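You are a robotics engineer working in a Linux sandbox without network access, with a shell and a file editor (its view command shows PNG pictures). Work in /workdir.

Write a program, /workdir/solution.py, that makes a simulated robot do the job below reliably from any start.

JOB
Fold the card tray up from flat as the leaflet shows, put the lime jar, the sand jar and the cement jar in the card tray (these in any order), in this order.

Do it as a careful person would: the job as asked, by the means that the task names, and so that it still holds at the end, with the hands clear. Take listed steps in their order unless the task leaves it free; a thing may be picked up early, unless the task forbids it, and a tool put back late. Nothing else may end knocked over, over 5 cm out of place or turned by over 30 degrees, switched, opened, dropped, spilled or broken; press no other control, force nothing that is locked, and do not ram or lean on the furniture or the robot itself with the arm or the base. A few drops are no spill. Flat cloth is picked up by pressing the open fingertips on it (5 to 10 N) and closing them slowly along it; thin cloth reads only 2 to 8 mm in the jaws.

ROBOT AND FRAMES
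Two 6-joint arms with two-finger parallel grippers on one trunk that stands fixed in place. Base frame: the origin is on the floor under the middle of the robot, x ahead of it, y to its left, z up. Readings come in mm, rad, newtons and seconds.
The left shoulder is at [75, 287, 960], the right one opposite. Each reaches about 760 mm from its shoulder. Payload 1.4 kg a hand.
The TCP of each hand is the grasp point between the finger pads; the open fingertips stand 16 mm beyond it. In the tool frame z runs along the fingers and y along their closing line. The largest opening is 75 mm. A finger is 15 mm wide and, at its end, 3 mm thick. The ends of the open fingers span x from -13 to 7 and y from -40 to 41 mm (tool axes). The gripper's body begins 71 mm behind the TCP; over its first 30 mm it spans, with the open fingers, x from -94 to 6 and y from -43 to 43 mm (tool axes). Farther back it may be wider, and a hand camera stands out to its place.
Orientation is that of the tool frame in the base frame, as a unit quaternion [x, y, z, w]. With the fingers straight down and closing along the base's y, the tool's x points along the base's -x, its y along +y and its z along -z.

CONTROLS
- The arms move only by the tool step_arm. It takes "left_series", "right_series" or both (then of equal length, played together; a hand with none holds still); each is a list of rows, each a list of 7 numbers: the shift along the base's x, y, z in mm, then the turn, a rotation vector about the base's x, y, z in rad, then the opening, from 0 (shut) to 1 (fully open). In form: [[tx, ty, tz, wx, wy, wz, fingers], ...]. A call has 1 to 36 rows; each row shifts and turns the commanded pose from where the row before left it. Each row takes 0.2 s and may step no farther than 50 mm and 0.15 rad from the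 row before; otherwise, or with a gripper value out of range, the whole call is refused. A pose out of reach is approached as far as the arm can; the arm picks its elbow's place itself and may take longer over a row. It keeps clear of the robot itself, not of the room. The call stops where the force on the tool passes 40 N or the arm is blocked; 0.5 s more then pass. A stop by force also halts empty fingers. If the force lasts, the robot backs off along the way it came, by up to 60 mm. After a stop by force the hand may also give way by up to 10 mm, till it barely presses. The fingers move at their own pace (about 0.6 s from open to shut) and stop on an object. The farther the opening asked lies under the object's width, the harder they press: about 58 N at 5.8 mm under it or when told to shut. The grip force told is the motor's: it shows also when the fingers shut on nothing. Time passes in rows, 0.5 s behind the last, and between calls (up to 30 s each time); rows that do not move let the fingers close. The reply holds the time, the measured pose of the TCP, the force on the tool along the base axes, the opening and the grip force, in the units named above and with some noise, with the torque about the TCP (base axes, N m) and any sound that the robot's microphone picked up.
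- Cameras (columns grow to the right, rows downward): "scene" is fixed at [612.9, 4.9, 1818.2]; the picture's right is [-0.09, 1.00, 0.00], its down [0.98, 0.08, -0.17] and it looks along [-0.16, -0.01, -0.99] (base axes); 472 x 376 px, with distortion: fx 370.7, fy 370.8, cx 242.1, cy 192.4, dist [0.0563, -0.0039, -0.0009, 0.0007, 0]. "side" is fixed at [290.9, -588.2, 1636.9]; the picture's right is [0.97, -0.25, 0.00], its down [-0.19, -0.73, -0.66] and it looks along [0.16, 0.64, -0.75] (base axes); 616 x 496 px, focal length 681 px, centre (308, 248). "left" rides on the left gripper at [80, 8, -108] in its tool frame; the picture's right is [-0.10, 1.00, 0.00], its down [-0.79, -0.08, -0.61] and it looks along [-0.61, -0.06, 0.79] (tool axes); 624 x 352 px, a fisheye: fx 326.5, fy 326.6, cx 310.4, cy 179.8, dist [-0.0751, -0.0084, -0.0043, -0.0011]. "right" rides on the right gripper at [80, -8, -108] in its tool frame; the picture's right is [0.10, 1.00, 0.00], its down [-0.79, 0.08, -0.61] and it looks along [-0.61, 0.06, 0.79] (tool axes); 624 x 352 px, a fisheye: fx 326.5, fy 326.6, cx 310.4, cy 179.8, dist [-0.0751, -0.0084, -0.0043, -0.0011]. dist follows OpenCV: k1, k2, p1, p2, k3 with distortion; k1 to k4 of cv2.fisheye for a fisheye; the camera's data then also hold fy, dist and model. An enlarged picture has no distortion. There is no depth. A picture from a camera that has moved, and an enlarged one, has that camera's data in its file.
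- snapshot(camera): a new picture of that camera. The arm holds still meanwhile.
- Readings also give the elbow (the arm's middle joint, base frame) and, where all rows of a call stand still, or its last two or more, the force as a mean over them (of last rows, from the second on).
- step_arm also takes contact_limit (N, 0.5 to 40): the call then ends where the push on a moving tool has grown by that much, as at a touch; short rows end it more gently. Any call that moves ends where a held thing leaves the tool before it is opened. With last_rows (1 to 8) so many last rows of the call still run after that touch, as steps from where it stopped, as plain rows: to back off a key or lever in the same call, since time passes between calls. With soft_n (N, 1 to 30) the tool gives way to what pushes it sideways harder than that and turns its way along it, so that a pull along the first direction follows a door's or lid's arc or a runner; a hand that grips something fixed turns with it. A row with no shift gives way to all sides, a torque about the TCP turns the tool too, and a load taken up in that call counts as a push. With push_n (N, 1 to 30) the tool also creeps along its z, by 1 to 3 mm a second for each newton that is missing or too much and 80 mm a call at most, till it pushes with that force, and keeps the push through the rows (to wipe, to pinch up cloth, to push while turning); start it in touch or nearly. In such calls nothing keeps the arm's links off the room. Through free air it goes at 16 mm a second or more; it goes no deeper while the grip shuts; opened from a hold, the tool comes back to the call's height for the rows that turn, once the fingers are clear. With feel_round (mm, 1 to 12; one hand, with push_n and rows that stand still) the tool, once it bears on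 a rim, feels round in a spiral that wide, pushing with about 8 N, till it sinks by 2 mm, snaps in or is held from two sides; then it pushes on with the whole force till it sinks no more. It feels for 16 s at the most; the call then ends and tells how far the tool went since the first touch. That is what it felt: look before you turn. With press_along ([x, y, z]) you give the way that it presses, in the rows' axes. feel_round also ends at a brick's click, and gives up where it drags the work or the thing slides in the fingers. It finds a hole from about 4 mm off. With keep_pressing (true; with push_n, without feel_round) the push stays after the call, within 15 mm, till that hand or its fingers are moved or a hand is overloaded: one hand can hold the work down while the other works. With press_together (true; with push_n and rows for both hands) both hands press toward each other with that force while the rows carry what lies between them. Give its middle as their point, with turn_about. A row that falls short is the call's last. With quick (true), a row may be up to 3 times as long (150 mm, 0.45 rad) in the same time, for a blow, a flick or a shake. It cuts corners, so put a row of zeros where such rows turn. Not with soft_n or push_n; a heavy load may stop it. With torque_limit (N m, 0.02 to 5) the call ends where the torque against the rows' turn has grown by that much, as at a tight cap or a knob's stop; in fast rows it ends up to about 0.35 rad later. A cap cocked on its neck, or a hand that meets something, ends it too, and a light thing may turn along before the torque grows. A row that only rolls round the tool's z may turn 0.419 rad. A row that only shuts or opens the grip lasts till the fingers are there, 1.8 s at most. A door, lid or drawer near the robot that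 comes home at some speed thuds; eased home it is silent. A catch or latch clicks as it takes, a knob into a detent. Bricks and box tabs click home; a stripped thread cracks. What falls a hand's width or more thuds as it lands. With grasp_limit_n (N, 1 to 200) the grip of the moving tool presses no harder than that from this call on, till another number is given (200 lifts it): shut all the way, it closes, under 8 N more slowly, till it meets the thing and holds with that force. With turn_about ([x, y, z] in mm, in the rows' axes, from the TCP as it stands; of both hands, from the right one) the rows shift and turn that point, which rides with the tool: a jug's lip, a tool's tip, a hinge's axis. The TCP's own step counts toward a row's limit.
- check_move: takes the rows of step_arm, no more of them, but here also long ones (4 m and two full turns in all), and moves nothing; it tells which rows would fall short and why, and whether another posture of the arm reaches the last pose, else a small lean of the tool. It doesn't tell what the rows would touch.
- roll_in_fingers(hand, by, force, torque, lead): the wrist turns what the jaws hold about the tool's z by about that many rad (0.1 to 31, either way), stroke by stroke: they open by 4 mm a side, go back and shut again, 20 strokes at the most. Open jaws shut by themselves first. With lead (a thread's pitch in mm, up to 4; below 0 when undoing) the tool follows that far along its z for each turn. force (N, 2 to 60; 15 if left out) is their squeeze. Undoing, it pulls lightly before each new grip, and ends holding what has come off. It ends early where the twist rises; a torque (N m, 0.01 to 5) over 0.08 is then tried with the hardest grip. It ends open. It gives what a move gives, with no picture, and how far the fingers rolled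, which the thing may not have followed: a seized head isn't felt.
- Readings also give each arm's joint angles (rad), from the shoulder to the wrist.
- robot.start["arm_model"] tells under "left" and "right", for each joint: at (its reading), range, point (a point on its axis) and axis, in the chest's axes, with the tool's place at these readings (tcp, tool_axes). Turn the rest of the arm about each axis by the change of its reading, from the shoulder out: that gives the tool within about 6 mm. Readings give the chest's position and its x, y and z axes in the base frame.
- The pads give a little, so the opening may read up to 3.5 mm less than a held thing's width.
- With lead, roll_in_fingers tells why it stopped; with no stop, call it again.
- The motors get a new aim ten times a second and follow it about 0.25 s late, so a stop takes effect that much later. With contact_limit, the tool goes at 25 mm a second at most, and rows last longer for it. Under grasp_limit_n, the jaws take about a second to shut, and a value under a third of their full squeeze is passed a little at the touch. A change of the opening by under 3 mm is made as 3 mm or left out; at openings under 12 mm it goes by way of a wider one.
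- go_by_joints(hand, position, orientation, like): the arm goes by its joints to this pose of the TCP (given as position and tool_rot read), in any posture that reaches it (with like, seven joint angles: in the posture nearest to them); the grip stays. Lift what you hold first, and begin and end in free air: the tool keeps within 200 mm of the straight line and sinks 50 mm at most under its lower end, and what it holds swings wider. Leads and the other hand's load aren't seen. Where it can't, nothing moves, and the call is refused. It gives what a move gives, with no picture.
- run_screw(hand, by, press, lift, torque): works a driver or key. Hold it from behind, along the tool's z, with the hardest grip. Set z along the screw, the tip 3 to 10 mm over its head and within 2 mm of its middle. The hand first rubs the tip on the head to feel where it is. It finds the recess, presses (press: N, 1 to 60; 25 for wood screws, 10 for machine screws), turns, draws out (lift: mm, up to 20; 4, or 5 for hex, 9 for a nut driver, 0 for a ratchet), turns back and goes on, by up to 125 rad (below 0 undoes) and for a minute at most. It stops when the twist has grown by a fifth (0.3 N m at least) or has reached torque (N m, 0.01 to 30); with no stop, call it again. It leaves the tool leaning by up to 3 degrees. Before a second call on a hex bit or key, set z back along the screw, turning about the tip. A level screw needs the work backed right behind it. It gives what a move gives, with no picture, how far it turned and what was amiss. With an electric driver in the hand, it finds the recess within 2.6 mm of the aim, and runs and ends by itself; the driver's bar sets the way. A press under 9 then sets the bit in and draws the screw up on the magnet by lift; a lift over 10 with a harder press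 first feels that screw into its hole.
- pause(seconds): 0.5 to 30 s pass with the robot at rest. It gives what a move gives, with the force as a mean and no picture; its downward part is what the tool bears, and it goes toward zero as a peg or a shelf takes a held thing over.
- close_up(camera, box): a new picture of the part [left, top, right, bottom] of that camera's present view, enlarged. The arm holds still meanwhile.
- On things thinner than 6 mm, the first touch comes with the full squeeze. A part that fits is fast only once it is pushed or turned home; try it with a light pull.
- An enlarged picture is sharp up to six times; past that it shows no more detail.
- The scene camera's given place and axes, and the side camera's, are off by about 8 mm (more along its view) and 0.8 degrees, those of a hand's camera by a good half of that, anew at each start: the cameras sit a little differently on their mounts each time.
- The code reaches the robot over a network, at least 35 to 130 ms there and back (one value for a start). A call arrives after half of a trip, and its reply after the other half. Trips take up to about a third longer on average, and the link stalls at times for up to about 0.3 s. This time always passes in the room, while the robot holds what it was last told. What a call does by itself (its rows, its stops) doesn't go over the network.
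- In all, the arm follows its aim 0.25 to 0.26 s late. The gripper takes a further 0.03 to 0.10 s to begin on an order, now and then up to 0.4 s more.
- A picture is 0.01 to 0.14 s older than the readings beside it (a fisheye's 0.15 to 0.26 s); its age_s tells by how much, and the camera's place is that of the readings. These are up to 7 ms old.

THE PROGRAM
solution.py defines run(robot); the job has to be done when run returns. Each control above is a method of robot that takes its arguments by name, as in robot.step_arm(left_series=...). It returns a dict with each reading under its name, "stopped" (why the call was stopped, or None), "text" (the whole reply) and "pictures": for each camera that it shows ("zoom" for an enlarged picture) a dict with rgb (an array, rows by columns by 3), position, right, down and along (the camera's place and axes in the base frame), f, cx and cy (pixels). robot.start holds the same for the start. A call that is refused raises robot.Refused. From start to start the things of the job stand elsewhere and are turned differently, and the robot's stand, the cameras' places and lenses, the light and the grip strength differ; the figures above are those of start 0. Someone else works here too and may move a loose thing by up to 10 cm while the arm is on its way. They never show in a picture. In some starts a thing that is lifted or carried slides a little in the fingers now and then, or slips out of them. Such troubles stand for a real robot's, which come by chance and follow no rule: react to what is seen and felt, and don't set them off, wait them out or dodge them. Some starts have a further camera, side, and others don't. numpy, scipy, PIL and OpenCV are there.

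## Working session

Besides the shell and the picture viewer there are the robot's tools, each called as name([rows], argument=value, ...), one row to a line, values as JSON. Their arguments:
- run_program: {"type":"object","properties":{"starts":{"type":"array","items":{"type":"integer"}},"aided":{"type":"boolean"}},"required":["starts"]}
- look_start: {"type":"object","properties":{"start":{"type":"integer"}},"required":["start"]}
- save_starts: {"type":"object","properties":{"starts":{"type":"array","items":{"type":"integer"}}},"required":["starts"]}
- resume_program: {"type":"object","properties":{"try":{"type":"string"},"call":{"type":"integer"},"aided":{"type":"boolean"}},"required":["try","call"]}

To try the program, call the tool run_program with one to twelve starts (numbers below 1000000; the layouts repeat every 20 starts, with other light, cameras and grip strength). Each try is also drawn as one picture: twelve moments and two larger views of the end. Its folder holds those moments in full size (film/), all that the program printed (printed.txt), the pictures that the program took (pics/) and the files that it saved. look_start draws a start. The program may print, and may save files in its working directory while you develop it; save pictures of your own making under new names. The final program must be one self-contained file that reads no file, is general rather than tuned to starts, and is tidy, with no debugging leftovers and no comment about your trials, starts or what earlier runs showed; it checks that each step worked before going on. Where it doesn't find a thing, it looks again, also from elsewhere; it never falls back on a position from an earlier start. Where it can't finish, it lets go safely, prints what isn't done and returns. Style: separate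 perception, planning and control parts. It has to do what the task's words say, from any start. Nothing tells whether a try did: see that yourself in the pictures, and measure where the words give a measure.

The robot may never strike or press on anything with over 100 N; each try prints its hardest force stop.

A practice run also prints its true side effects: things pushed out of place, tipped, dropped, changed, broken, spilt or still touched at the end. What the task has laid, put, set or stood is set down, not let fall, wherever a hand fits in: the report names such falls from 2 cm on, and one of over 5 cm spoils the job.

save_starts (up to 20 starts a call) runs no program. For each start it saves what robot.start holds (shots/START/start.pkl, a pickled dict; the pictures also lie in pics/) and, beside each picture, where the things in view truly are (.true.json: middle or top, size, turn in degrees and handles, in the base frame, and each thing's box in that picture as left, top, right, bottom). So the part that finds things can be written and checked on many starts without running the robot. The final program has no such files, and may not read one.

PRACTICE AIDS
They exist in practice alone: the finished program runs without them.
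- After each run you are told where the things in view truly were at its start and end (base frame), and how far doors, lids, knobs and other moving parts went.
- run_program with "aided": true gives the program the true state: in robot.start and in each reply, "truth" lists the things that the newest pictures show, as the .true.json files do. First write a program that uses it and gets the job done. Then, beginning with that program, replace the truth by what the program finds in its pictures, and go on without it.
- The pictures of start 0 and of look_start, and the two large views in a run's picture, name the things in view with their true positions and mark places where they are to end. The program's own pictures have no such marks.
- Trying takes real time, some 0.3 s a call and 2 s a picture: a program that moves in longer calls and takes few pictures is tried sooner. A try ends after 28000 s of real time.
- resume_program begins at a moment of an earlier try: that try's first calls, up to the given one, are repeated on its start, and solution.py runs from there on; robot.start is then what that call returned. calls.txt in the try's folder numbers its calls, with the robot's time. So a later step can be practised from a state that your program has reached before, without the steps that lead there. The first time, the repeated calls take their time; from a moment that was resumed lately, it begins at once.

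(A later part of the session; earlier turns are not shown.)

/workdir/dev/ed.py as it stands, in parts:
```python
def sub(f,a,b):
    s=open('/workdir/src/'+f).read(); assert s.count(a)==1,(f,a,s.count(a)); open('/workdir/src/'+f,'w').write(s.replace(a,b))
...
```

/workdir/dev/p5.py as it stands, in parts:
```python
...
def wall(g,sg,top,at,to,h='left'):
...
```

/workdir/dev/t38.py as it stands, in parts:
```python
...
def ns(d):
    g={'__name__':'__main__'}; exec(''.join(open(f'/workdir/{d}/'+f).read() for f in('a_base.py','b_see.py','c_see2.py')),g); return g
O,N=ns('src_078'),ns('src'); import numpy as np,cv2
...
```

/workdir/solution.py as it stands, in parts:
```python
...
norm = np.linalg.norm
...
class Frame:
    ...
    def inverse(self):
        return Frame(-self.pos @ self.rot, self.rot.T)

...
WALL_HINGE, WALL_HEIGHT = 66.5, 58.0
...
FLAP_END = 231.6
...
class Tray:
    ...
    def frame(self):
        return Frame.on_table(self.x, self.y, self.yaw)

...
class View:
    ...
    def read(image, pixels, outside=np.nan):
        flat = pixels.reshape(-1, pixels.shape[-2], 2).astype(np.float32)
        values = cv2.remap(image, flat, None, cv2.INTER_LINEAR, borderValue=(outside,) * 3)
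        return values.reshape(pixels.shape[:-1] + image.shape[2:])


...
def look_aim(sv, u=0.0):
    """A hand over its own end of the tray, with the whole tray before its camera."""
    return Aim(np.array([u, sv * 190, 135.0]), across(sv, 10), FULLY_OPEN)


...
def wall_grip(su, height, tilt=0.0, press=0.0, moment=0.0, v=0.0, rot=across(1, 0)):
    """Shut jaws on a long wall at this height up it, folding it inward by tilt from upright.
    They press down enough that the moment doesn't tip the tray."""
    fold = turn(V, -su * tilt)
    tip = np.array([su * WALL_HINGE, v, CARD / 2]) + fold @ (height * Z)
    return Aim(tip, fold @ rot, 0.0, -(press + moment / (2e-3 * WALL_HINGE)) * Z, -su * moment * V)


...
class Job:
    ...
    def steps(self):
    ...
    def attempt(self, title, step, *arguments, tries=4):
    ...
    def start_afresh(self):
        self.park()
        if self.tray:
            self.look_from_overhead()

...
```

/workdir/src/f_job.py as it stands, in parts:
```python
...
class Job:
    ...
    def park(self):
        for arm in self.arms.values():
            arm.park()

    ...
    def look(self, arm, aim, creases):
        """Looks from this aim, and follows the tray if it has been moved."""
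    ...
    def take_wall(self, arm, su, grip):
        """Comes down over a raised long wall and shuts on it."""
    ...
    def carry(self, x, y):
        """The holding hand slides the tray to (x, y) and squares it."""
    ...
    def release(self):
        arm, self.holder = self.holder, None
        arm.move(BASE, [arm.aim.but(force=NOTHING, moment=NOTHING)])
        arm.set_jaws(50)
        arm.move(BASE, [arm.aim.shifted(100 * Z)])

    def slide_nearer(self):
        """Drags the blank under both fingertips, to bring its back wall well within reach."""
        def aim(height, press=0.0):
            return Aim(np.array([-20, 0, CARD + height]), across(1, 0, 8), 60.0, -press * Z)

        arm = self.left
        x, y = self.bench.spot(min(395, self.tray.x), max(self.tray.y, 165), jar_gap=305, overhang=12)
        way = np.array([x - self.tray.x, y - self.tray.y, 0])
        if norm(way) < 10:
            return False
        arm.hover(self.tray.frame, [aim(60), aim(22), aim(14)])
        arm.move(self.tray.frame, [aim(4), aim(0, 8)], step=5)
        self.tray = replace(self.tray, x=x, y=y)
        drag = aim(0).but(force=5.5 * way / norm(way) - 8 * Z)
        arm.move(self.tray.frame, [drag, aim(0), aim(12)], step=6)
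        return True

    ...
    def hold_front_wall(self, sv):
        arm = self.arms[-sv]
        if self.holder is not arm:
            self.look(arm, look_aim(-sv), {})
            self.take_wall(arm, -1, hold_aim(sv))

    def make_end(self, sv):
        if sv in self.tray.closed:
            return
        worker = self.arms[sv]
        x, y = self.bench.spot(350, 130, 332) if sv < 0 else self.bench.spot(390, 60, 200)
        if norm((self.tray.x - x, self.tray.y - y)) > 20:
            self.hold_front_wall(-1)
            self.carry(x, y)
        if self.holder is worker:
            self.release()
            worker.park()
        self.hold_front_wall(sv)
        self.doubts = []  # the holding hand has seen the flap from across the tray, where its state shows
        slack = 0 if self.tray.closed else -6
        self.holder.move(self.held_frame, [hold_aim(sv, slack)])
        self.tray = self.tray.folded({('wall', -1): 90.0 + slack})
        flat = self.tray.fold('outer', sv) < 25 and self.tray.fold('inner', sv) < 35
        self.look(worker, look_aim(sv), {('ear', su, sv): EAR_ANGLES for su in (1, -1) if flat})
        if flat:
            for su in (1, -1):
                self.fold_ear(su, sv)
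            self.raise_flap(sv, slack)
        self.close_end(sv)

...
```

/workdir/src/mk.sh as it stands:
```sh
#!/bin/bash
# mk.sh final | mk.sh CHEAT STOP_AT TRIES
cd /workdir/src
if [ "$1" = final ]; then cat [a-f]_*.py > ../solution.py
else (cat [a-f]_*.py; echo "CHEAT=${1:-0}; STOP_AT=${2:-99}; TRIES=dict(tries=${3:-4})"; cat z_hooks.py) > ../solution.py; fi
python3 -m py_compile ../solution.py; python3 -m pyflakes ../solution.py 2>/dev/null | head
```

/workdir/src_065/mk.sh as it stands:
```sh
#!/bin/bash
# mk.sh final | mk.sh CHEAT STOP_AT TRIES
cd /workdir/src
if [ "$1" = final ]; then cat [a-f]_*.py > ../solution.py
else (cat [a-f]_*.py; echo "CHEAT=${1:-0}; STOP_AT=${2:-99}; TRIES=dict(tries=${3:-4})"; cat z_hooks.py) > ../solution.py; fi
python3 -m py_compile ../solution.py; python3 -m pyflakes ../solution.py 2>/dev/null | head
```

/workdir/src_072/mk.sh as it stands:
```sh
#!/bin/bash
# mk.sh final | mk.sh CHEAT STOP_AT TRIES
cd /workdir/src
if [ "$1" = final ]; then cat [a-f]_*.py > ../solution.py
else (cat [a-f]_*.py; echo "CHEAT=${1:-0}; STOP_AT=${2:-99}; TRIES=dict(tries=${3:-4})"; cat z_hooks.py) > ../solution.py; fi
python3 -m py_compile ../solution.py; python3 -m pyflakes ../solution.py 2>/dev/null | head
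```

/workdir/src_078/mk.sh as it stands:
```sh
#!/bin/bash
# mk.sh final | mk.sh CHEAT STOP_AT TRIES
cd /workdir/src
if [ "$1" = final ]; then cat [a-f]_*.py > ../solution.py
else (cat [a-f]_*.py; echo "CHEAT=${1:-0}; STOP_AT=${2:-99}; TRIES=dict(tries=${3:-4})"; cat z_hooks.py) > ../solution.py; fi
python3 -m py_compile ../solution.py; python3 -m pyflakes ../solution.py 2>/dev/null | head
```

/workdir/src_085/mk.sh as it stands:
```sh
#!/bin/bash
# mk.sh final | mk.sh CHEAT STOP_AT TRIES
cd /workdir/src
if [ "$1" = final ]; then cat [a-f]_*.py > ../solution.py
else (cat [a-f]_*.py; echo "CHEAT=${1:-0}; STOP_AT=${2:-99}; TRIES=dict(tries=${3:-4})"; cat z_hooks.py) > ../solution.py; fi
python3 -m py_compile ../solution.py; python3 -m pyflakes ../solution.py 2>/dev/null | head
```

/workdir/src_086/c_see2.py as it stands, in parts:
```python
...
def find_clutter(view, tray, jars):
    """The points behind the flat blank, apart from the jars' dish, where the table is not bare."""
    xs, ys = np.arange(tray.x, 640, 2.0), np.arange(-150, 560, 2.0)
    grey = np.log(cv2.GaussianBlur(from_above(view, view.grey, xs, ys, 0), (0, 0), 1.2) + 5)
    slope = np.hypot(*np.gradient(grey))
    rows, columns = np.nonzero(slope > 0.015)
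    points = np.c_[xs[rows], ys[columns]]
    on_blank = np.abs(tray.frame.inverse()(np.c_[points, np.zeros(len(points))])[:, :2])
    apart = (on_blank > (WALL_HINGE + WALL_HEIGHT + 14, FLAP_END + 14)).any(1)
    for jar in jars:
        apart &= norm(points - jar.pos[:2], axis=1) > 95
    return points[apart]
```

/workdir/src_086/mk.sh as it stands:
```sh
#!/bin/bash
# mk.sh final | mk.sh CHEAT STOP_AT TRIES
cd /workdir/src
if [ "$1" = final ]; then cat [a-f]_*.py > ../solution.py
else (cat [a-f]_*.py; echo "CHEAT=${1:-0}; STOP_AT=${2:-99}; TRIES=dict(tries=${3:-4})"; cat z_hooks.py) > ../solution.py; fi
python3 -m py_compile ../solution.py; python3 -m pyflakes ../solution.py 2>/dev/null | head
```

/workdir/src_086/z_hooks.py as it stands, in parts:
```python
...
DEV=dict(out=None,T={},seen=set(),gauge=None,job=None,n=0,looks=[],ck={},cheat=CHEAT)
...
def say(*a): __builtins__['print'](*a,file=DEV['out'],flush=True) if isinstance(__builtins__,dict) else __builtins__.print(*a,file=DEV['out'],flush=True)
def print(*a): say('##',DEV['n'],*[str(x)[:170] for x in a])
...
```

View /workdir/runs/087_start205/film.png

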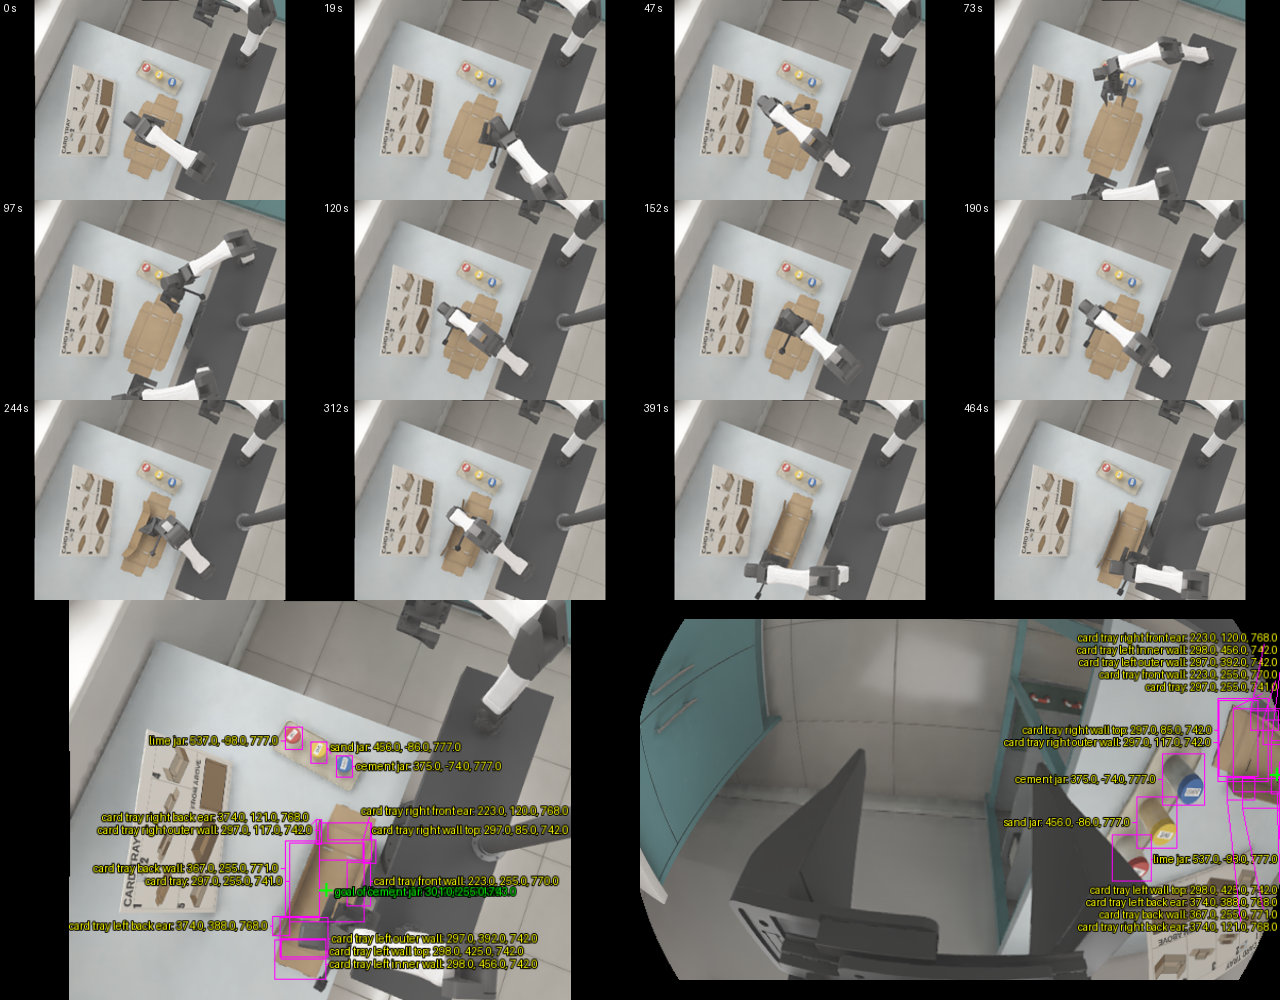

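```bash
cd /workdir; cp solution.py dev/solution_087.py; ls runs/087_start205 runs/087_start205/pics | head -70 | tr '\n' ' '; sed -n '225,317p' runs/087_start205/calls.txt | cut -c1-200; cat src/z_hooks.py
```

```text
runs/087_start205: calls.txt film film.png pics printed.txt solution.py  runs/087_start205/pics: 000_left.json 000_left.png 000_right.json 000_right.png 000_scene.json 000_scene.png 000_side.json 000_side.png 007_scene.json 007_scene.png 008_zoom.json 008_zoom.png 011_left.json 011_left.png 015_left.json 015_left.png 018_left.json 018_left.png 023_left.json 023_left.png 026_left.json 026_left.png 030_left.json 030_left.png 033_left.json 033_left.png 037_left.json 037_left.png 040_left.json 040_left.png 044_left.json 044_left.png 047_left.json 047_left.png 051_left.json 051_left.png 054_zoom.json 054_zoom.png 058_right.json 058_right.png 061_right.json 061_right.png 065_right.json 065_right.png 068_right.json 068_right.png 072_right.json 072_right.png 077_right.json 077_right.png 080_right.json 080_right.png 084_right.json 084_right.png 087_right.json 087_right.png 092_right.json 092_right.png 097_right.json 097_right.png 102_right.json 225 324.4 s step_arm
226 326.3 s step_arm
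227 334.2 s step_arm
228 335.3 s step_arm
229 336.9 s step_arm
230 338.7 s step_arm
231 339.7 s step_arm
232 340.9 s step_arm
233 341.9 s pause
234 342.0 s snapshot
235 344.0 s step_arm
236 345.1 s pause
237 347.0 s step_arm
238 350.6 s step_arm
239 352.4 s step_arm
240 356.0 s step_arm
241 358.2 s step_arm
242 359.6 s step_arm
243 360.5 s step_arm
244 361.7 s step_arm
245 362.8 s pause
246 363.9 s pause
247 363.9 s snapshot
248 365.3 s step_arm
249 366.4 s pause
250 367.2 s step_arm
251 370.4 s step_arm
252 371.1 s step_arm
253 372.1 s step_arm
254 379.1 s step_arm
255 381.7 s step_arm
256 382.5 s step_arm
257 384.1 s step_arm
258 385.3 s step_arm
259 387.1 s step_arm
260 388.1 s pause
261 388.2 s snapshot
262 389.1 s step_arm
263 390.2 s pause
264 391.2 s pause
265 391.3 s snapshot
266 393.0 s step_arm
267 394.1 s pause
268 395.1 s step_arm
269 398.3 s step_arm
270 399.0 s step_arm
271 401.6 s step_arm
272 403.0 s step_arm
273 404.4 s step_arm
274 406.0 s step_arm
275 407.8 s step_arm
276 408.9 s pause
277 412.1 s step_arm
278 413.1 s pause
279 414.2 s pause
280 414.3 s close_up
281 417.6 s step_arm
282 418.6 s pause
283 418.7 s snapshot
284 420.4 s step_arm
285 421.5 s pause
286 422.2 s step_arm
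287 423.8 s step_arm
288 425.2 s step_arm
289 426.3 s pause
290 427.7 s step_arm
291 430.9 s step_arm
292 431.9 s pause
293 432.0 s close_up
294 435.3 s step_arm
295 436.4 s pause
296 436.5 s snapshot
297 438.2 s step_arm
298 439.2 s pause
299 440.3 s pause
300 441.1 s step_arm
301 442.7 s step_arm
302 444.1 s step_arm
303 445.1 s pause
304 446.5 s step_arm
305 449.7 s step_arm
306 450.8 s pause
307 450.9 s close_up
308 454.2 s step_arm
309 455.3 s pause
310 455.3 s snapshot
311 457.0 s step_arm
312 458.1 s pause
313 458.9 s step_arm
314 460.4 s step_arm
315 461.8 s step_arm
316 462.9 s pause
317 464.3 s step_arm


# ---------------- development hooks
import pickle, glob, traceback, sys, time
DEV=dict(out=None,T={},seen=set(),gauge=None,job=None,n=0,looks=[],ck={},cheat=CHEAT)
SHORT={('wall',-1):('F','front wall'),('wall',1):('B','back wall')}
for _sv,_s in((-1,'right'),(1,'left')):
    for _su,_t in((-1,'front'),(1,'back')): SHORT['ear',_su,_sv]=(_s[0]+_t[0]+'e',f'{_s} {_t} ear')
    for _k,_t in(('outer','outer wall'),('top','wall top'),('inner','inner wall')): SHORT[_k,_sv]=(_s[0]+_k[0],f'{_s} {_t}')
def say(*a): __builtins__['print'](*a,file=DEV['out'],flush=True) if isinstance(__builtins__,dict) else __builtins__.print(*a,file=DEV['out'],flush=True)
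def print(*a): say('##',DEV['n'],*[str(x)[:170] for x in a])
def true_folds(): return {k:DEV['T']['card tray '+n]['now'] for k,(s,n) in SHORT.items() if 'card tray '+n in DEV['T']}
def true_tray():
    t=DEV['T'].get('card tray')
    if not t: return None
    f=Frame.on_table(*t['centre'][:2],t['yaw']+90)
    if DEV['gauge']: f=DEV['gauge']@f
    return Tray(f.pos[0],f.pos[1],np.degrees(np.arctan2(f.rot[1,0],f.rot[0,0])),true_folds())
def fstr(f,mark=False): return ' '.join(f"{SHORT[k][0]}={f[k]:.0f}{'?' if mark and 'card tray '+SHORT[k][1] not in DEV['seen'] else ''}" for k in SHORT if abs(f.get(k,0))>=2.5)
I=lambda x: str(np.round(x).astype(int).tolist()).replace(' ','')
_call=Link.call
def call(self,control,**k):
    r=_call(self,control,**k); DEV['n']+=1
    for t in r.get('truth',[]): DEV['T'][t['name']]=t
    DEV['seen']={t['name'] for t in r.get('truth',[])}
    for l in r['text'].split('\n'):
        if l.startswith('heard') or 'out of reach' in l: say('  !',DEV['n'],l[:200])
    if r['stopped']: say('  ! STOP',DEV['n'],r['stopped'][:110])
    if r.get('pictures'): DEV['pic']=list(r['pictures'].values())[-1]
    return r
Link.call=call
_play=Arm.play
def play(self,rows,**k):
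    try: _play(self,rows,**k)
    finally:
        f=sys._getframe(1)
        while f.f_code.co_name in('move','hover','set_jaws','stroke','park','press_again','play','rise','push'): f=f.f_back
        j=DEV['job']; fr=j.tray.frame if j.tray else BASE; inv=fr.inverse(); a=self.aim.placed(inv); m=inv(self.tool(self.aim.offset)); t=true_tray()
        if f.f_code.co_name not in('calibrate','look','withdraw','find_blank','survey','fill','start_afresh'):
            say(' .',DEV['n'],f.f_code.co_name,self.name[0],I(m),'d'+I(m-a.tip),'F'+I(-inv.rot@self.link.readings[self.name+'_ft_force']),f'w{self.width:.1f}/{self.grip_force:.0f}',
                *(['| tray',I([*inv(t.frame.pos)[:2],t.yaw-j.tray.yaw,DEV['T']['card tray']['tilt']]),fstr(t.folds,True)] if t and j.tray else []))
Arm.play=play
_find=find_tray
def find_tray(view,gs,span,creases):
    t=true_tray(); f0=view.frame; r=_find(view,gs,span,creases); tray=gs[0]
    DEV['looks'].append(dict(n=DEV['n'],pic=DEV['pic'],frame=(f0.pos,f0.rot),prior=vars(tray),guesses=[vars(g) for g in gs],span=span,creases=creases,true=vars(t) if t else None,seen=DEV['seen'],got=vars(r) if r else None))
    say('L',DEV['n'],'None' if r is None else f"{I([r.x,r.y,r.yaw])} {fstr(r.folds)}",*([] if not t else ['| err',np.round([r.x-t.x,r.y-t.y,r.yaw-t.yaw],1) if r else I([t.x,t.y,t.yaw]),fstr(t.folds,True)]))
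    if DEV['cheat'] and t:
        r=r if r and np.hypot(r.x-t.x,r.y-t.y)<6 else t
        return r.folded({k:v for k,v in t.folds.items() if 'card tray '+SHORT[k][1] in DEV['seen']})
    return r
_fit=fit_arm
def fit_arm(model,tray,s,tips=None):
    r=_fit(model,tray,s,tips)
    if tips is not None:
        pickle.dump(dict(model={k:(v.pos,v.rot) if isinstance(v,Frame) else v for k,v in vars(model).items()},tray=vars(tray),true=DEV['T'].get('card tray'),tips=tips,lens=[getattr(s[0].view,k) for k in('model','dist','focal','centre')],
            s=[(vars(x.edges),x.q,x.heading) for x in s]),open('cal_%s.pkl'%('l' if model.points[0,1]>0 else 'r'),'wb'))
    if tips is not None: say('cal',len(s),np.round(r,1),'tips',len(tips[0]),'zero',np.round(model.errors[0],1),'mount',np.round(model.errors[1],1),'sh',np.round(model.errors[3],1))
    return r
def jerr(name,r):
    t=DEV['T'].get(name+' jar')
    return ('None' if r is None else I(middle(r))+('' if stands(r) else ' lying %.0f'%np.degrees(np.arctan2(*r.rot[1::-1,2]))),'' if not t or r is None or not DEV['gauge'] else np.round(middle(r)-DEV['gauge'](t['centre']),1),f"tilt {t['tilt']} yaw {t['yaw']}" if t and t['tilt']>3 else '')
_jar=find_jar; _again=find_jar_again
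def find_jar(view,name,near,span):
    r=_jar(view,name,near,span); t=DEV['T'].get(name+' jar')
    if r is None or not stands(r) or t and t['tilt']>3: say('J',DEV['n'],name,*jerr(name,r))
    return r
def find_jar_again(view,name,jar):
    r=_again(view,name,jar); say('J',DEV['n'],name,*jerr(name,r)); return r
_plan=plan_transfer
def plan_transfer(model,q,jar,others,tray,places):
    t=_plan(model,q,jar,others,tray,places); r=t.grasp.rot; roll=np.degrees(np.arctan2(-r[0,1],r[1,1])); z=turn(Z,-roll)@r[:,2]
    say('P',DEV['n'],I([roll,np.degrees(np.arctan2(z[0],-z[2])),(t.entry.tip-t.grasp.tip)@r[:,1],clearance(t.entry.placed(jar),tray,others)]),'to',I(tray.frame.inverse()(t.target.pos) if stands(jar) else middle(t.target)),'' if stands(jar) else np.round(t.target.rot[:,2],2))
    return t
key=lambda r: np.r_[r['t'],r['left_position'],r['right_position']]
def mark(name):
    f=getattr(Job,name)
    def g(self,*a):
        say('=',DEV['n'],name,*a); DEV['ck'][DEV['n']]=(key(self.link.readings),pack(self,(DEV['i'],name,a))); return f(self,*a)
    setattr(Job,name,g)
mark('close_end')
def run(robot):
    DEV['out']=open('out.txt','w'); np.set_printoptions(linewidth=200,suppress=True); first=0
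    if robot.start['t']>0:
        best=min(((np.abs(k-key(robot.start)).max(),b) for f in glob.glob('/workdir/runs/*/ck.pkl') for k,b in pickle.load(open(f,'rb')).values()),key=lambda x:x[0])
        say('resumed',best[0]); job,first,dev=unpack(best[1],robot); DEV.update(dev)
        for a in job.arms.values(): a.__dict__.setdefault('opening',a.aim.width)
        job.__dict__.setdefault('doubts',[]); job.__dict__.setdefault('held_wall',('wall',-1))
        job.__dict__.setdefault('set_down',set()); job.__dict__.setdefault('mishaps',[])
        if 'jars' in vars(job.bench): job.bench.jar_places=[np.r_[v[:2],744] for v in job.bench.jars.values()]
    else: job=Job(robot)
    DEV['job']=job
    for t in robot.start.get('truth',[]): DEV['T'][t['name']]=t
    try:
        if 'EXP' in globals(): EXP(job); first=99
        if isinstance(first,tuple):
            DEV['i'],name,a=first; first=DEV['i']+1
            try: getattr(job,name)(*a)
            except Trouble as e: print(e); job.let_go(); first=DEV['i'] if TRIES['tries']>1 else 99; job.start_afresh()
        for i,step in enumerate(job.steps()):
            if i<first: continue
            DEV['i']=i
            say('==',DEV['n'],step[0],'t',job.link.readings['t'])
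            if i>=4: DEV['ck'][DEV['n']]=(key(job.link.readings),pack(job,i))
            if i>=STOP_AT: break
            ok=job.attempt(*step,**TRIES)
            if i in(0,1) and 'card tray' in DEV['T']:
                DEV['gauge']=None; DEV['gauge']=job.tray.frame@true_tray().frame.inverse(); say('gauge',np.round(job.tray.frame.pos-DEV['T']['card tray']['centre'],1))
            if i==3 and ok: say('spots',*[I(job.bench.spot(*a)) for a in((400,job.tray.y,305),(350,130,332),(390,60,200))],{I(v) for v in job.bench.jar_places})
            if not ok: say('FAILED',step[0]); break
        else: say('DONE',DEV['n'],job.link.readings['t'])
    except Exception: say('CRASH',traceback.format_exc()[-900:])
    pickle.dump(DEV['looks'],open('looks.pkl','wb')); pickle.dump(DEV['ck'],open('ck.pkl','wb'))
def pack(job,i):
    import io
    class P(pickle.Pickler):
        def persistent_id(s,o): return 'robot' if o is job.link.robot else ('cls',o.__name__) if isinstance(o,type) and globals().get(o.__name__) is o and o.__module__==Job.__module__ else None
    b=io.BytesIO(); P(b).dump((job,i,{k:DEV[k] for k in('T','gauge','n')})); return b.getvalue()
def unpack(b,robot):
    import io
    class Q(pickle.Unpickler):
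        def persistent_load(s,p): return robot if p=='robot' else globals()[p[1]]
    return Q(io.BytesIO(b)).load()
```

```bash
cd /workdir && bash src/mk.sh 0 99 4 && cat dev/o.sh dev/x.sh; ls runs/087_start205/pics | grep -v -E "left|right" | tr '\n' ' '
```

```text
#!/bin/bash
# o.sh RUN : events, stops, and looks that were off
for d in /workdir/runs/$1*; do echo "-- $(basename $d)"; python3 - $d <<'P'
import sys,re
o=[]
for l in open(sys.argv[1]+'/out.txt'):
    l=l.rstrip()
    if l.startswith('=='): w=l.split(); o.append(f'[{w[1]} {w[-4]} {w[-3]}]')
    elif l.startswith('L') :
        m=re.match(r'L (\d+) (\S+) ?(.*?) ?\| err \[(.*?)\] ?(.*)',l)
        if not m: 
            if 'None' in l: o.append('\n'+l[:150]+'\n')
            continue
        if m[2]=='None': o.append('\n'+l[:150]+'\n'); continue
        e=[float(x) for x in m[4].split()]; g=dict(x.split('=') for x in m[3].split()); t=dict(x.split('=') for x in m[5].split())
        bad=[f"{k}={g.get(k,0)}/{t.get(k,0)}" for k in {*g,*t} if not t.get(k,'0').endswith('?') and abs(int(g.get(k,0))-int(t.get(k,0)))>(4 if k in'FB' else 14)]
        if max(map(abs,e[:2]))>5.5 or abs(e[2])>1.5 or bad: o.append(f'L{m[1]} {e} {" ".join(bad)};')
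    elif l.startswith('  ! STOP'): o.append('STOP'+l.split()[2]+(' glide' if 'left the' in l else ' blocked' if 'block' in l else ' force' if 'force' in l else l[12:80])+';')
    elif l.startswith('  !'): o.append(l[3:60]+';')
    elif l.startswith('J'):
        m=re.search(r'\] \[(.*)\]',l)
        if 'None' in l or m and max(abs(float(x)) for x in m[1].split())>5: o.append(l+';')
    elif l.startswith('##'): o.append('\n'+l[:110]+'\n')
    elif l.startswith(('spots','DONE','FAILED')): o.append(l.split('{')[0])
    elif not l.startswith((' .','cal','gauge','=','resumed')): o.append('\n'+l)
print(' '.join(o).replace('\n \n','\n'))
P
done
#!/bin/bash
grep -v "^resumed" /workdir/runs/$1*/out.txt | sed 's/ [lr][fb]e=[-0-9?]*//g; s/| tray//' | cut -c1-${2:-130}
000_scene.json 000_scene.png 000_side.json 000_side.png 007_scene.json 007_scene.png 008_zoom.json 008_zoom.png 054_zoom.json 054_zoom.png 107_zoom.json 107_zoom.png 112_zoom.json 112_zoom.png 113_zoom.json 113_zoom.png 114_scene.json 114_scene.png 319_zoom.json 319_zoom.png 332_zoom.json 332_zoom.png 347_zoom.json 347_zoom.png 
```

run_program(starts=[205], aided=true)

```text
start 205: the program ran to its end; ended at 428 s after 289 calls; force stops 0; side effects: none; picture: runs/088_start205/film.png
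truly, at the start (base frame, mm): card tray middle [365.0, 230.0, 741.0], turned -90.0 degrees; lime jar middle [537.0, -98.0, 777.0], turned 82.0 degrees; card tray inside top [369.0, 230.0, 743.0], turned -90.0 degrees; sand jar middle [456.0, -86.0, 777.0], turned 82.0 degrees; cement jar middle [375.0, -74.0, 777.0], turned 82.0 degrees; card tray front wall middle [269.0, 230.0, 741.0], turned to 0.0 degrees (shut 90.0, open 0.0); card tray right outer wall middle [365.0, 92.0, 741.0], turned to 0.0 degrees (shut 90.0, open 0.0); card tray back wall middle [461.0, 230.0, 741.0], turned to 0.0 degrees (shut 90.0, open 0.0); card tray right front ear middle [271.0, 95.0, 741.0], turned to 0.0 degrees (shut 90.0, open 0.0); card tray left outer wall middle [365.0, 368.0, 741.0], turned to 0.0 degrees (shut 90.0, open 0.0); card tray left front ear middle [271.0, 365.0, 741.0], turned to 0.0 degrees (shut 90.0, open 0.0); card tray right wall top middle [365.0, 60.0, 741.0], turned to 0.0 degrees (shut 90.0, open 0.0); card tray right back ear middle [459.0, 95.0, 741.0], turned to 0.0 degrees (shut 90.0, open 0.0); card tray left wall top middle [365.0, 400.0, 741.0], turned to 0.0 degrees (shut 90.0, open 0.0); card tray right inner wall middle [365.0, 28.0, 741.0], turned to 0.0 degrees (shut 90.0, open 0.0); card tray left back ear middle [459.0, 365.0, 741.0], turned to 0.0 degrees (shut 90.0, open 0.0)
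truly, at the end (base frame, mm): card tray middle [295.0, 254.0, 741.0], turned -90.0 degrees; lime jar middle [537.0, -98.0, 777.0], turned 82.0 degrees; card tray inside top [299.0, 254.0, 743.0], turned -90.0 degrees; sand jar middle [456.0, -86.0, 777.0], turned 82.0 degrees; cement jar middle [375.0, -74.0, 777.0], turned 82.0 degrees; card tray left front ear middle [222.0, 389.0, 768.0], turned to 0.0 degrees (shut 90.0, open 0.0); card tray front wall middle [221.0, 254.0, 770.0], turned to 74.7 degrees (shut 90.0, open 0.0); card tray left outer wall middle [296.0, 391.0, 742.0], turned to 0.3 degrees (shut 90.0, open 0.0); card tray left wall top middle [296.0, 424.0, 742.0], turned to 0.0 degrees (shut 90.0, open 0.0); card tray left back ear middle [373.0, 387.0, 768.0], turned to -14.6 degrees (shut 90.0, open 0.0); card tray left inner wall middle [296.0, 456.0, 742.0], turned to -0.0 degrees (shut 90.0, open 0.0); card tray back wall middle [365.0, 254.0, 771.0], turned to 84.1 degrees (shut 90.0, open 0.0); card tray right front ear middle [221.0, 119.0, 768.0], turned to 0.0 degrees (shut 90.0, open 0.0); card tray right outer wall middle [295.0, 116.0, 742.0], turned to 0.0 degrees (shut 90.0, open 0.0); card tray right back ear middle [372.0, 120.0, 768.0], turned to -14.6 degrees (shut 90.0, open 0.0); card tray right wall top middle [295.0, 84.0, 742.0], turned to -0.0 degrees (shut 90.0, open 0.0)
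truly, parts that move: card tray front wall turns from 90 (shut) to 0 (open) degrees: 0 at the start, 0 to 133.4 on the way, 74.7 at the end; card tray right outer wall turns from 90 (shut) to 0 (open) degrees: 0 at the start, 0 to 0.5 on the way, 0 at the end; card tray back wall turns from 90 (shut) to 0 (open) degrees: 0 at the start, 0 to 150.9 on the way, 84.1 at the end; card tray right front ear turns from 90 (shut) to 0 (open) degrees: 0 at the start, 0 to 0.1 on the way, 0 at the end; card tray left outer wall turns from 90 (shut) to 0 (open) degrees: 0 at the start, 0 to 0.6 on the way, 0.3 at the end; card tray left front ear turns from 90 (shut) to 0 (open) degrees: 0 at the start, 0 to 0.2 on the way, 0 at the end; card tray right wall top turns from 90 (shut) to 0 (open) degrees: 0 at the start, -0.1 to 0 on the way, -0 at the end; card tray right back ear turns from 90 (shut) to 0 (open) degrees: 0 at the start, -36.2 to 0 on the way, -14.6 at the end
```

```bash
cd /workdir && bash dev/o.sh 088; grep -E "^spots|^gauge" runs/088_start205/out.txt; tail -32 runs/088_start205/out.txt | cut -c1-170; grep -h "^spots" runs/0[78]*/out.txt | cut -c1-40 | sort | uniq -c | sort -k3 | head -70; ls dev | tr '\n' ' '; ls shots | tr '\n' ' '
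```

```text
-- 088_start205
[0 the blank] [8 left arm] [49 right arm] [92 the table] spots [400,229] [294,256] [390,124]  [100 back wall] [165 front wall] [231 right end]  242 left hand out of reach, approached as far as the arm; 
## 242 make up the right end: the left arm fell short
  258 left hand out of reach, approached as far as the arm; 
## 258 make up the right end: the left arm fell short
  272 left hand out of reach, approached as far as the arm; 
## 272 make up the right end: the left arm fell short
  285 left hand out of reach, approached as far as the arm; 
## 285 make up the right end: the left arm fell short
 FAILED make up the right end
gauge [ 2.1  0.7 -1. ]
gauge [-2.1 -0.7 -1. ]
spots [400,229] [294,256] [390,124] {'[453,-88,744]', '[371,-76,744]', '[534,-100,744]'}
 . 226 release l [-66,1,28] d[0,1,2] F[-1,0,-1] w50.1/0 | tray [-9,3,1,0] F=75 B=84 rbe=-15 lbe=-15
 . 227 release l [-64,1,127] d[3,1,2] F[-2,1,1] w50.1/0 | tray [-8,3,1,0] F=75 B=84 rbe=-15 lbe=-15
L 231 [392,231,0] F=75 B=85 rbe=-15 lbe=-15 | err [-0.3  0.  -0.4] F=75 B=84 rbe=-15 lbe=-15
== 231 make up the right end t 349.5
L 234 [392,231,0] F=75 B=85 rbe=-15 lbe=-15 | err [-0.   0.2 -0.4] F=75 B=84 rbe=-15 lbe=-15
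 . 235 take_wall l [-74,81,77] d[-2,1,2] F[-1,0,-1] w62.1/0 | tray [0,0,0,0] F=75 B=84 rbe=-15 lbe=-15
 . 238 take_wall l [-74,78,25] d[-1,-2,-2] F[0,0,-2] w62.1/0 | tray [0,0,0,0] F=75 B=84 rbe=-15 lbe=-15
 . 239 take_wall l [-64,78,7] d[2,-2,-2] F[1,0,-2] w2.1/52 | tray [-1,0,0,0] F=90 B=84 rbe=-15 lbe=-15
 . 240 carry l [-64,78,8] d[2,-2,-2] F[-3,-1,1] w2.1/52 | tray [-1,0,0,0] F=90 B=84 rbe=-15 lbe=-15
 . 241 carry l [-63,80,7] d[3,0,-2] F[1,2,-4] w2.1/52 | tray [-1,-2,0,0] F=90 B=84 rbe=-15 lbe=-15
  ! 242 left hand out of reach, approached as far as the arm can: row 4 (row 4: the arm would meet the robot's body; short by 6.0 mm and 0.0 rad)
 . 242 make_end l [-64,78,7] d[0,0,0] F[-2,-1,-6] w2.1/52 | tray [-1,-2,0,0] F=87 B=84 rbe=-15 lbe=-15
## 242 make up the right end: the left arm fell short
L 252 [293,254,-1] F=74 B=85 rbe=-15 lbe=-15 | err [ 0.2  0.3 -0.3] F=75 B=84 rbe=-15 lbe=-15
L 255 [293,253,-1] F=74 B=85 rbe=-15 lbe=-15 | err [-0.1 -0.2 -0.3] F=75 B=84 rbe=-15 lbe=-15
 . 256 take_wall l [-72,81,75] d[1,1,0] F[0,0,-2] w62.1/0 | tray [0,0,0,0] F=75 B=84 rbe=-15 lbe=-15
  ! 258 left hand out of reach, approached as far as the arm can: row 1 (row 1: the arm would meet the robot's body; short by 9.0 mm and 0.0 rad)
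 . 258 take_wall l [-73,80,60] d[0,0,0] F[-2,-1,0] w62.1/0 | tray [0,0,0,0] F=75 B=84 rbe=-15 lbe=-15
## 258 make up the right end: the left arm fell short
L 266 [293,254,-1] F=74 B=85 rbe=-15 lbe=-15 | err [ 0.   0.6 -0.3] F=75 B=84 rbe=-15 lbe=-15
L 269 [293,253,-1] F=74 B=85 rbe=-15 lbe=-15 | err [-0.1 -0.4 -0.5] F=75 B=84 rbe=-15 lbe=-15
 . 270 take_wall l [-74,80,75] d[-1,0,0] F[1,0,-3] w62.1/0 | tray [0,0,0,0] F=75 B=84 rbe=-15 lbe=-15
  ! 272 left hand out of reach, approached as far as the arm can: row 1 (row 1: the arm would meet the robot's body; short by 9.0 mm and 0.0 rad)
 . 272 take_wall l [-74,80,59] d[0,0,0] F[1,0,-1] w62.1/0 | tray [0,0,0,0] F=75 B=84 rbe=-15 lbe=-15
## 272 make up the right end: the left arm fell short
L 279 [293,254,-1] F=74 B=85 rbe=-15 lbe=-15 | err [ 0.   0.4 -0.3] F=75 B=84 rbe=-15 lbe=-15
L 282 [293,253,-1] F=74 B=85 rbe=-16 lbe=-15 | err [ 0.  -0.7 -0.5] F=75 B=84 rbe=-15 lbe=-15
 . 283 take_wall l [-74,81,77] d[-1,1,2] F[-2,-3,-2] w62.3/0 | tray [0,1,1,0] F=75 B=84 rbe=-15 lbe=-15
  ! 285 left hand out of reach, approached as far as the arm can: row 1 (row 1: the arm would meet the robot's body; short by 11.0 mm and 0.0 rad)
 . 285 take_wall l [-76,79,61] d[0,0,0] F[3,0,1] w62.3/0 | tray [0,1,1,0] F=75 B=84 rbe=-15 lbe=-15
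## 285 make up the right end: the left arm fell short
FAILED make up the right end
      1 spots [400,123] [350,132] [390,60] {'lim
      1 spots [400,123] [350,140] [390,60] {'cem
      1 spots [400,124] [350,130] [390,60] {'[38
      1 spots [400,125] [350,130] [390,60] {'san
      1 spots [400,125] [350,149] [390,60] {'lim
      1 spots [400,126] [350,151] [390,60] {'[65
      1 spots [400,126] [355,130] [390,60] {'lim
      1 spots [400,127] [350,143] [390,60] {'[49
      1 spots [400,129] [350,130] [390,60] {'cem
      1 spots [400,133] [357,160] [390,60] {'lim
      1 spots [400,137] [361,164] [390,60] {'lim
      1 spots [400,171] [350,155] [390,60] {'san
      1 spots [400,172] [350,156] [390,60] {'[43
      1 spots [400,176] [350,189] [390,60] {'lim
      1 spots [400,178] [355,183] [390,60] {'cem
      1 spots [400,178] [359,182] [390,60] {'[49
      1 spots [400,229] [294,256] [390,124] {'[4
      1 spots [400,229] [350,229] [390,97] {'san
      1 spots [400,229] [350,256] [390,124] {'sa
      1 spots [400,229] [360,246] [390,114] {'sa
      1 spots [400,230] [350,257] [390,125] {'[3
      1 spots [400,230] [361,190] [390,60] {'lim
      1 spots [400,230] [361,247] [390,115] {'[4
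      1 spots [400,84] [350,130] [390,60] {'[506
      1 spots [400,84] [350,130] [390,60] {'ceme
      1 spots [400,93] [350,130] [390,60] {'[541
      1 spots [413,135] [413,130] [413,60] {'[65
aik.py cal.py dry.py e1.py e10.py e11.py e12.py e13.py e14.py e15.py e16.py e17.py e18.py e19.py e2.py e20.py e21.py e22.py e23.py e24.py e25.py e26.py e27.py e28.py e29.py e3.py e30.py e31.py e4.py e5.py e6.py e7.py e8.py e9.py ed.py exp_drop.py exp_drop2.py j.sh jshow.py kin.py last.sh lg.py lib0.py lk.py lt.py mk.sh mont.py o.sh p1.py p2.py p3.py p4.py p5.py pr.py rect.py rf.sh rig.py rig2.py rig3.py solution_087.py t1.py t10.py t11.py t12.py t13.py t14.py t15.py t16.py t17.py t18.py t19.py t2.py t20.py t21.py t22.py t23.py t3.py t30.py t31.py t32.py t33.py t34.py t35.py t36.py t37.py t38.py t39.py t4.py t40.py t41.py t42.py t5.py t6.py t7.py t8.py t9.py txt.py vis.py x.sh x_start0.pkl x_start8.pkl 0 1 10 11 12 13 14 15 16 17 18 19 2 3 4 5 6 7 8 9 
```

```bash
cd /workdir && python3 -c "
import cv2
a=cv2.imread('runs/087_start205/pics/114_scene.png'); print(a.shape)
b=cv2.imread(sorted(__import__('glob').glob('runs/086_start125/pics/*_scene.png'))[-1])
import numpy as np
cv2.imwrite('dev/v.png',np.hstack([cv2.resize(x,(755,601),interpolation=cv2.INTER_CUBIC) for x in (a,b)]))"; cat runs/087_start205/pics/114_scene.json
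```

```text
(376, 472, 3)
{"position": [295.5, 265.3, 2160.6], "right": [-0.9318, -0.3629, 0.0], "down": [-0.3572, 0.9172, -0.1766], "along": [0.0641, -0.1646, -0.9843], "f": 469.1, "cx": 242.1, "cy": 192.4, "fy": 469.2, "dist": [0.0563, -0.0039, -0.0009, 0.0007, 0], "model": "radial", "age_s": 0.081}
```

View /workdir/dev/v.png

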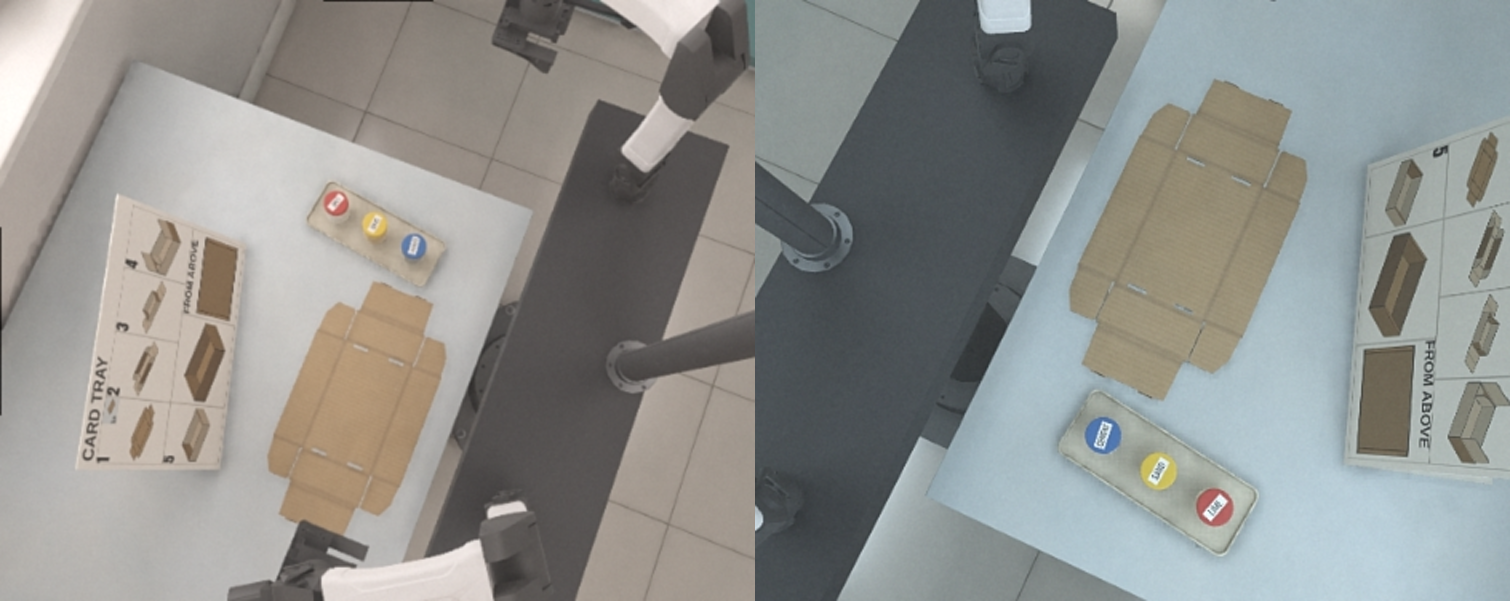

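```bash
cd /workdir && cat > /tmp/e.py <<'EOF'
exec(open('dev/ed.py').read())
sub('c_see2.py', """    on_blank = np.abs(tray.frame.inverse()(np.c_[points, np.zeros(len(points))])[:, :2])
    apart = (on_blank > (WALL_HINGE + WALL_HEIGHT + 14, FLAP_END + 14)).any(1)
    for jar in jars:
        apart &= norm(points - jar.pos[:2], axis=1) > 95
    return points[apart]
""", """    u = tray.frame.inverse()(np.c_[points, np.zeros(len(points))])[:, 0]
    keep = u > WALL_HINGE + WALL_HEIGHT + 14
    for jar in jars:
        keep &= norm(points - jar.pos[:2], axis=1) > 95
    return points[keep]
""")
sub('f_job.py', """        if norm((self.tray.x - x, self.tray.y - y)) > 20:
            self.hold_front_wall(-1)
            self.carry(x, y)
""", """        if self.tray.x < x - 25 and not self.holder:
            self.push_back(x, y)
        elif norm((self.tray.x - x, self.tray.y - y)) > 20:
            self.hold_front_wall(-1)
            self.carry(x, y)
""")
sub('f_job.py', """    def slide_nearer(self):
""", """    def push_back(self, x, y):
        \"\"\"A tray that lies close to the robot leaves no room for a hand at its front wall.\"\"\"
        self.look(self.left, look_aim(1), {})
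        self.take_wall(self.left, 1, wall_grip(1, 40))
        self.carry(x, y)
        self.release()
        self.left.park()

    def slide_nearer(self):
""")
EOF
python3 /tmp/e.py && bash src/mk.sh 0 99 4 && python3 - <<'EOF'
s=open('/workdir/solution.py').read()
s=s.replace("    DEV['job']=job\n","    DEV['job']=job\n    job.bench.clutter=job.bench.clutter[job.bench.clutter[:,0]>503]\n")
open('/workdir/solution.py','w').write(s)
EOF
grep -n "^==" runs/088_start205/out.txt; sed -n '240,252p' runs/088_start205/calls.txt
```

```text
1:== 0 find the blank t 0.0
3:== 8 calibrate the left arm t 7.0
8:== 49 calibrate the right arm t 53.7
11:== 92 survey the table t 103.5
14:== 100 fold up the back wall t 108.8
60:== 165 fold up the front wall t 230.8
106:== 231 make up the right end t 349.5
240 360.5 s step_arm
241 363.1 s step_arm
242 364.5 s step_arm
243 365.9 s step_arm
244 367.4 s step_arm
245 369.2 s step_arm
246 370.3 s pause
247 373.5 s step_arm
248 374.6 s pause
249 375.6 s pause
250 376.4 s step_arm
251 377.5 s pause
252 377.5 s close_up
```

```bash
cd /workdir && bash src/mk.sh 0 99 4 && cat >> solution.py <<'EOF'
def EXP(job):
    DEV['i']=6
    job.attempt('near',job.make_end,-1,tries=1)
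    job.bench.clutter=job.bench.clutter[job.bench.clutter[:,0]>503]
    job.start_afresh()
    for s in job.steps()[6:]:
        say('==',DEV['n'],s[0],'t',0)
        if not job.attempt(*s): say('FAILED'); return
    say('DONE',DEV['n'])
EOF
```

```text
(no output)
```

resume_program(try="088_start205", call=231, aided=true)

```text
start 205: the program ran to its end; ended at 789 s after 244 calls; force stops 0; side effects: none; picture: runs/089_start205/film.png
truly, at the start (base frame, mm): card tray middle [365.0, 230.0, 741.0], turned -90.0 degrees; lime jar middle [537.0, -98.0, 777.0], turned 82.0 degrees; card tray inside top [369.0, 230.0, 743.0], turned -90.0 degrees; sand jar middle [456.0, -86.0, 777.0], turned 82.0 degrees; cement jar middle [375.0, -74.0, 777.0], turned 82.0 degrees; card tray front wall middle [269.0, 230.0, 741.0], turned to 0.0 degrees (shut 90.0, open 0.0); card tray right outer wall middle [365.0, 92.0, 741.0], turned to 0.0 degrees (shut 90.0, open 0.0); card tray back wall middle [461.0, 230.0, 741.0], turned to 0.0 degrees (shut 90.0, open 0.0); card tray right front ear middle [271.0, 95.0, 741.0], turned to 0.0 degrees (shut 90.0, open 0.0); card tray left outer wall middle [365.0, 368.0, 741.0], turned to 0.0 degrees (shut 90.0, open 0.0); card tray left front ear middle [271.0, 365.0, 741.0], turned to 0.0 degrees (shut 90.0, open 0.0); card tray right wall top middle [365.0, 60.0, 741.0], turned to 0.0 degrees (shut 90.0, open 0.0); card tray right back ear middle [459.0, 95.0, 741.0], turned to 0.0 degrees (shut 90.0, open 0.0); card tray left wall top middle [365.0, 400.0, 741.0], turned to 0.0 degrees (shut 90.0, open 0.0); card tray right inner wall middle [365.0, 28.0, 741.0], turned to 0.0 degrees (shut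 90.0, open 0.0); card tray left back ear middle [459.0, 365.0, 741.0], turned to 0.0 degrees (shut 90.0, open 0.0)
truly, at the end (base frame, mm): card tray middle [397.0, 126.0, 741.0], turned -89.0 degrees; lime jar middle [391.0, 76.0, 776.0], turned 128.0 degrees; card tray inside top [401.0, 126.0, 743.0], turned -89.0 degrees; sand jar middle [413.0, 130.0, 776.0], turned 128.0 degrees; cement jar middle [388.0, 176.0, 776.0], turned 126.0 degrees; card tray left wall top middle [395.0, 231.0, 800.0], turned to 84.7 degrees (shut 90.0, open 0.0); card tray left front ear middle [358.0, 230.0, 769.0], turned to 89.6 degrees (shut 90.0, open 0.0); card tray left outer wall middle [395.0, 234.0, 771.0], turned to 89.5 degrees (shut 90.0, open 0.0); card tray left inner wall middle [395.0, 227.0, 772.0], turned to 94.6 degrees (shut 90.0, open 0.0); card tray left back ear middle [432.0, 232.0, 770.0], turned to 89.6 degrees (shut 90.0, open 0.0); card tray front wall middle [331.0, 125.0, 771.0], turned to 90.0 degrees (shut 90.0, open 0.0)
truly, parts that move: card tray front wall turns from 90 (shut) to 0 (open) degrees: 0 at the start, 0 to 133.4 on the way, 90 at the end; card tray right outer wall turns from 90 (shut) to 0 (open) degrees: 0 at the start, 0 to 91.4 on the way, 89.5 at the end; card tray back wall turns from 90 (shut) to 0 (open) degrees: 0 at the start, 0 to 150.9 on the way, 89.4 at the end; card tray right front ear turns from 90 (shut) to 0 (open) degrees: 0 at the start, 0 to 149.2 on the way, 89.6 at the end; card tray left outer wall turns from 90 (shut) to 0 (open) degrees: 0 at the start, 0 to 90.4 on the way, 89.5 at the end; card tray left front ear turns from 90 (shut) to 0 (open) degrees: 0 at the start, 0 to 143.1 on the way,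 89.6 at the end; card tray right wall top turns from 90 (shut) to 0 (open) degrees: 0 at the start, -0.1 to 86.3 on the way, 85.7 at the end; card tray right back ear turns from 90 (shut) to 0 (open) degrees: 0 at the start, -36.2 to 144.5 on the way, 89.6 at the end
```

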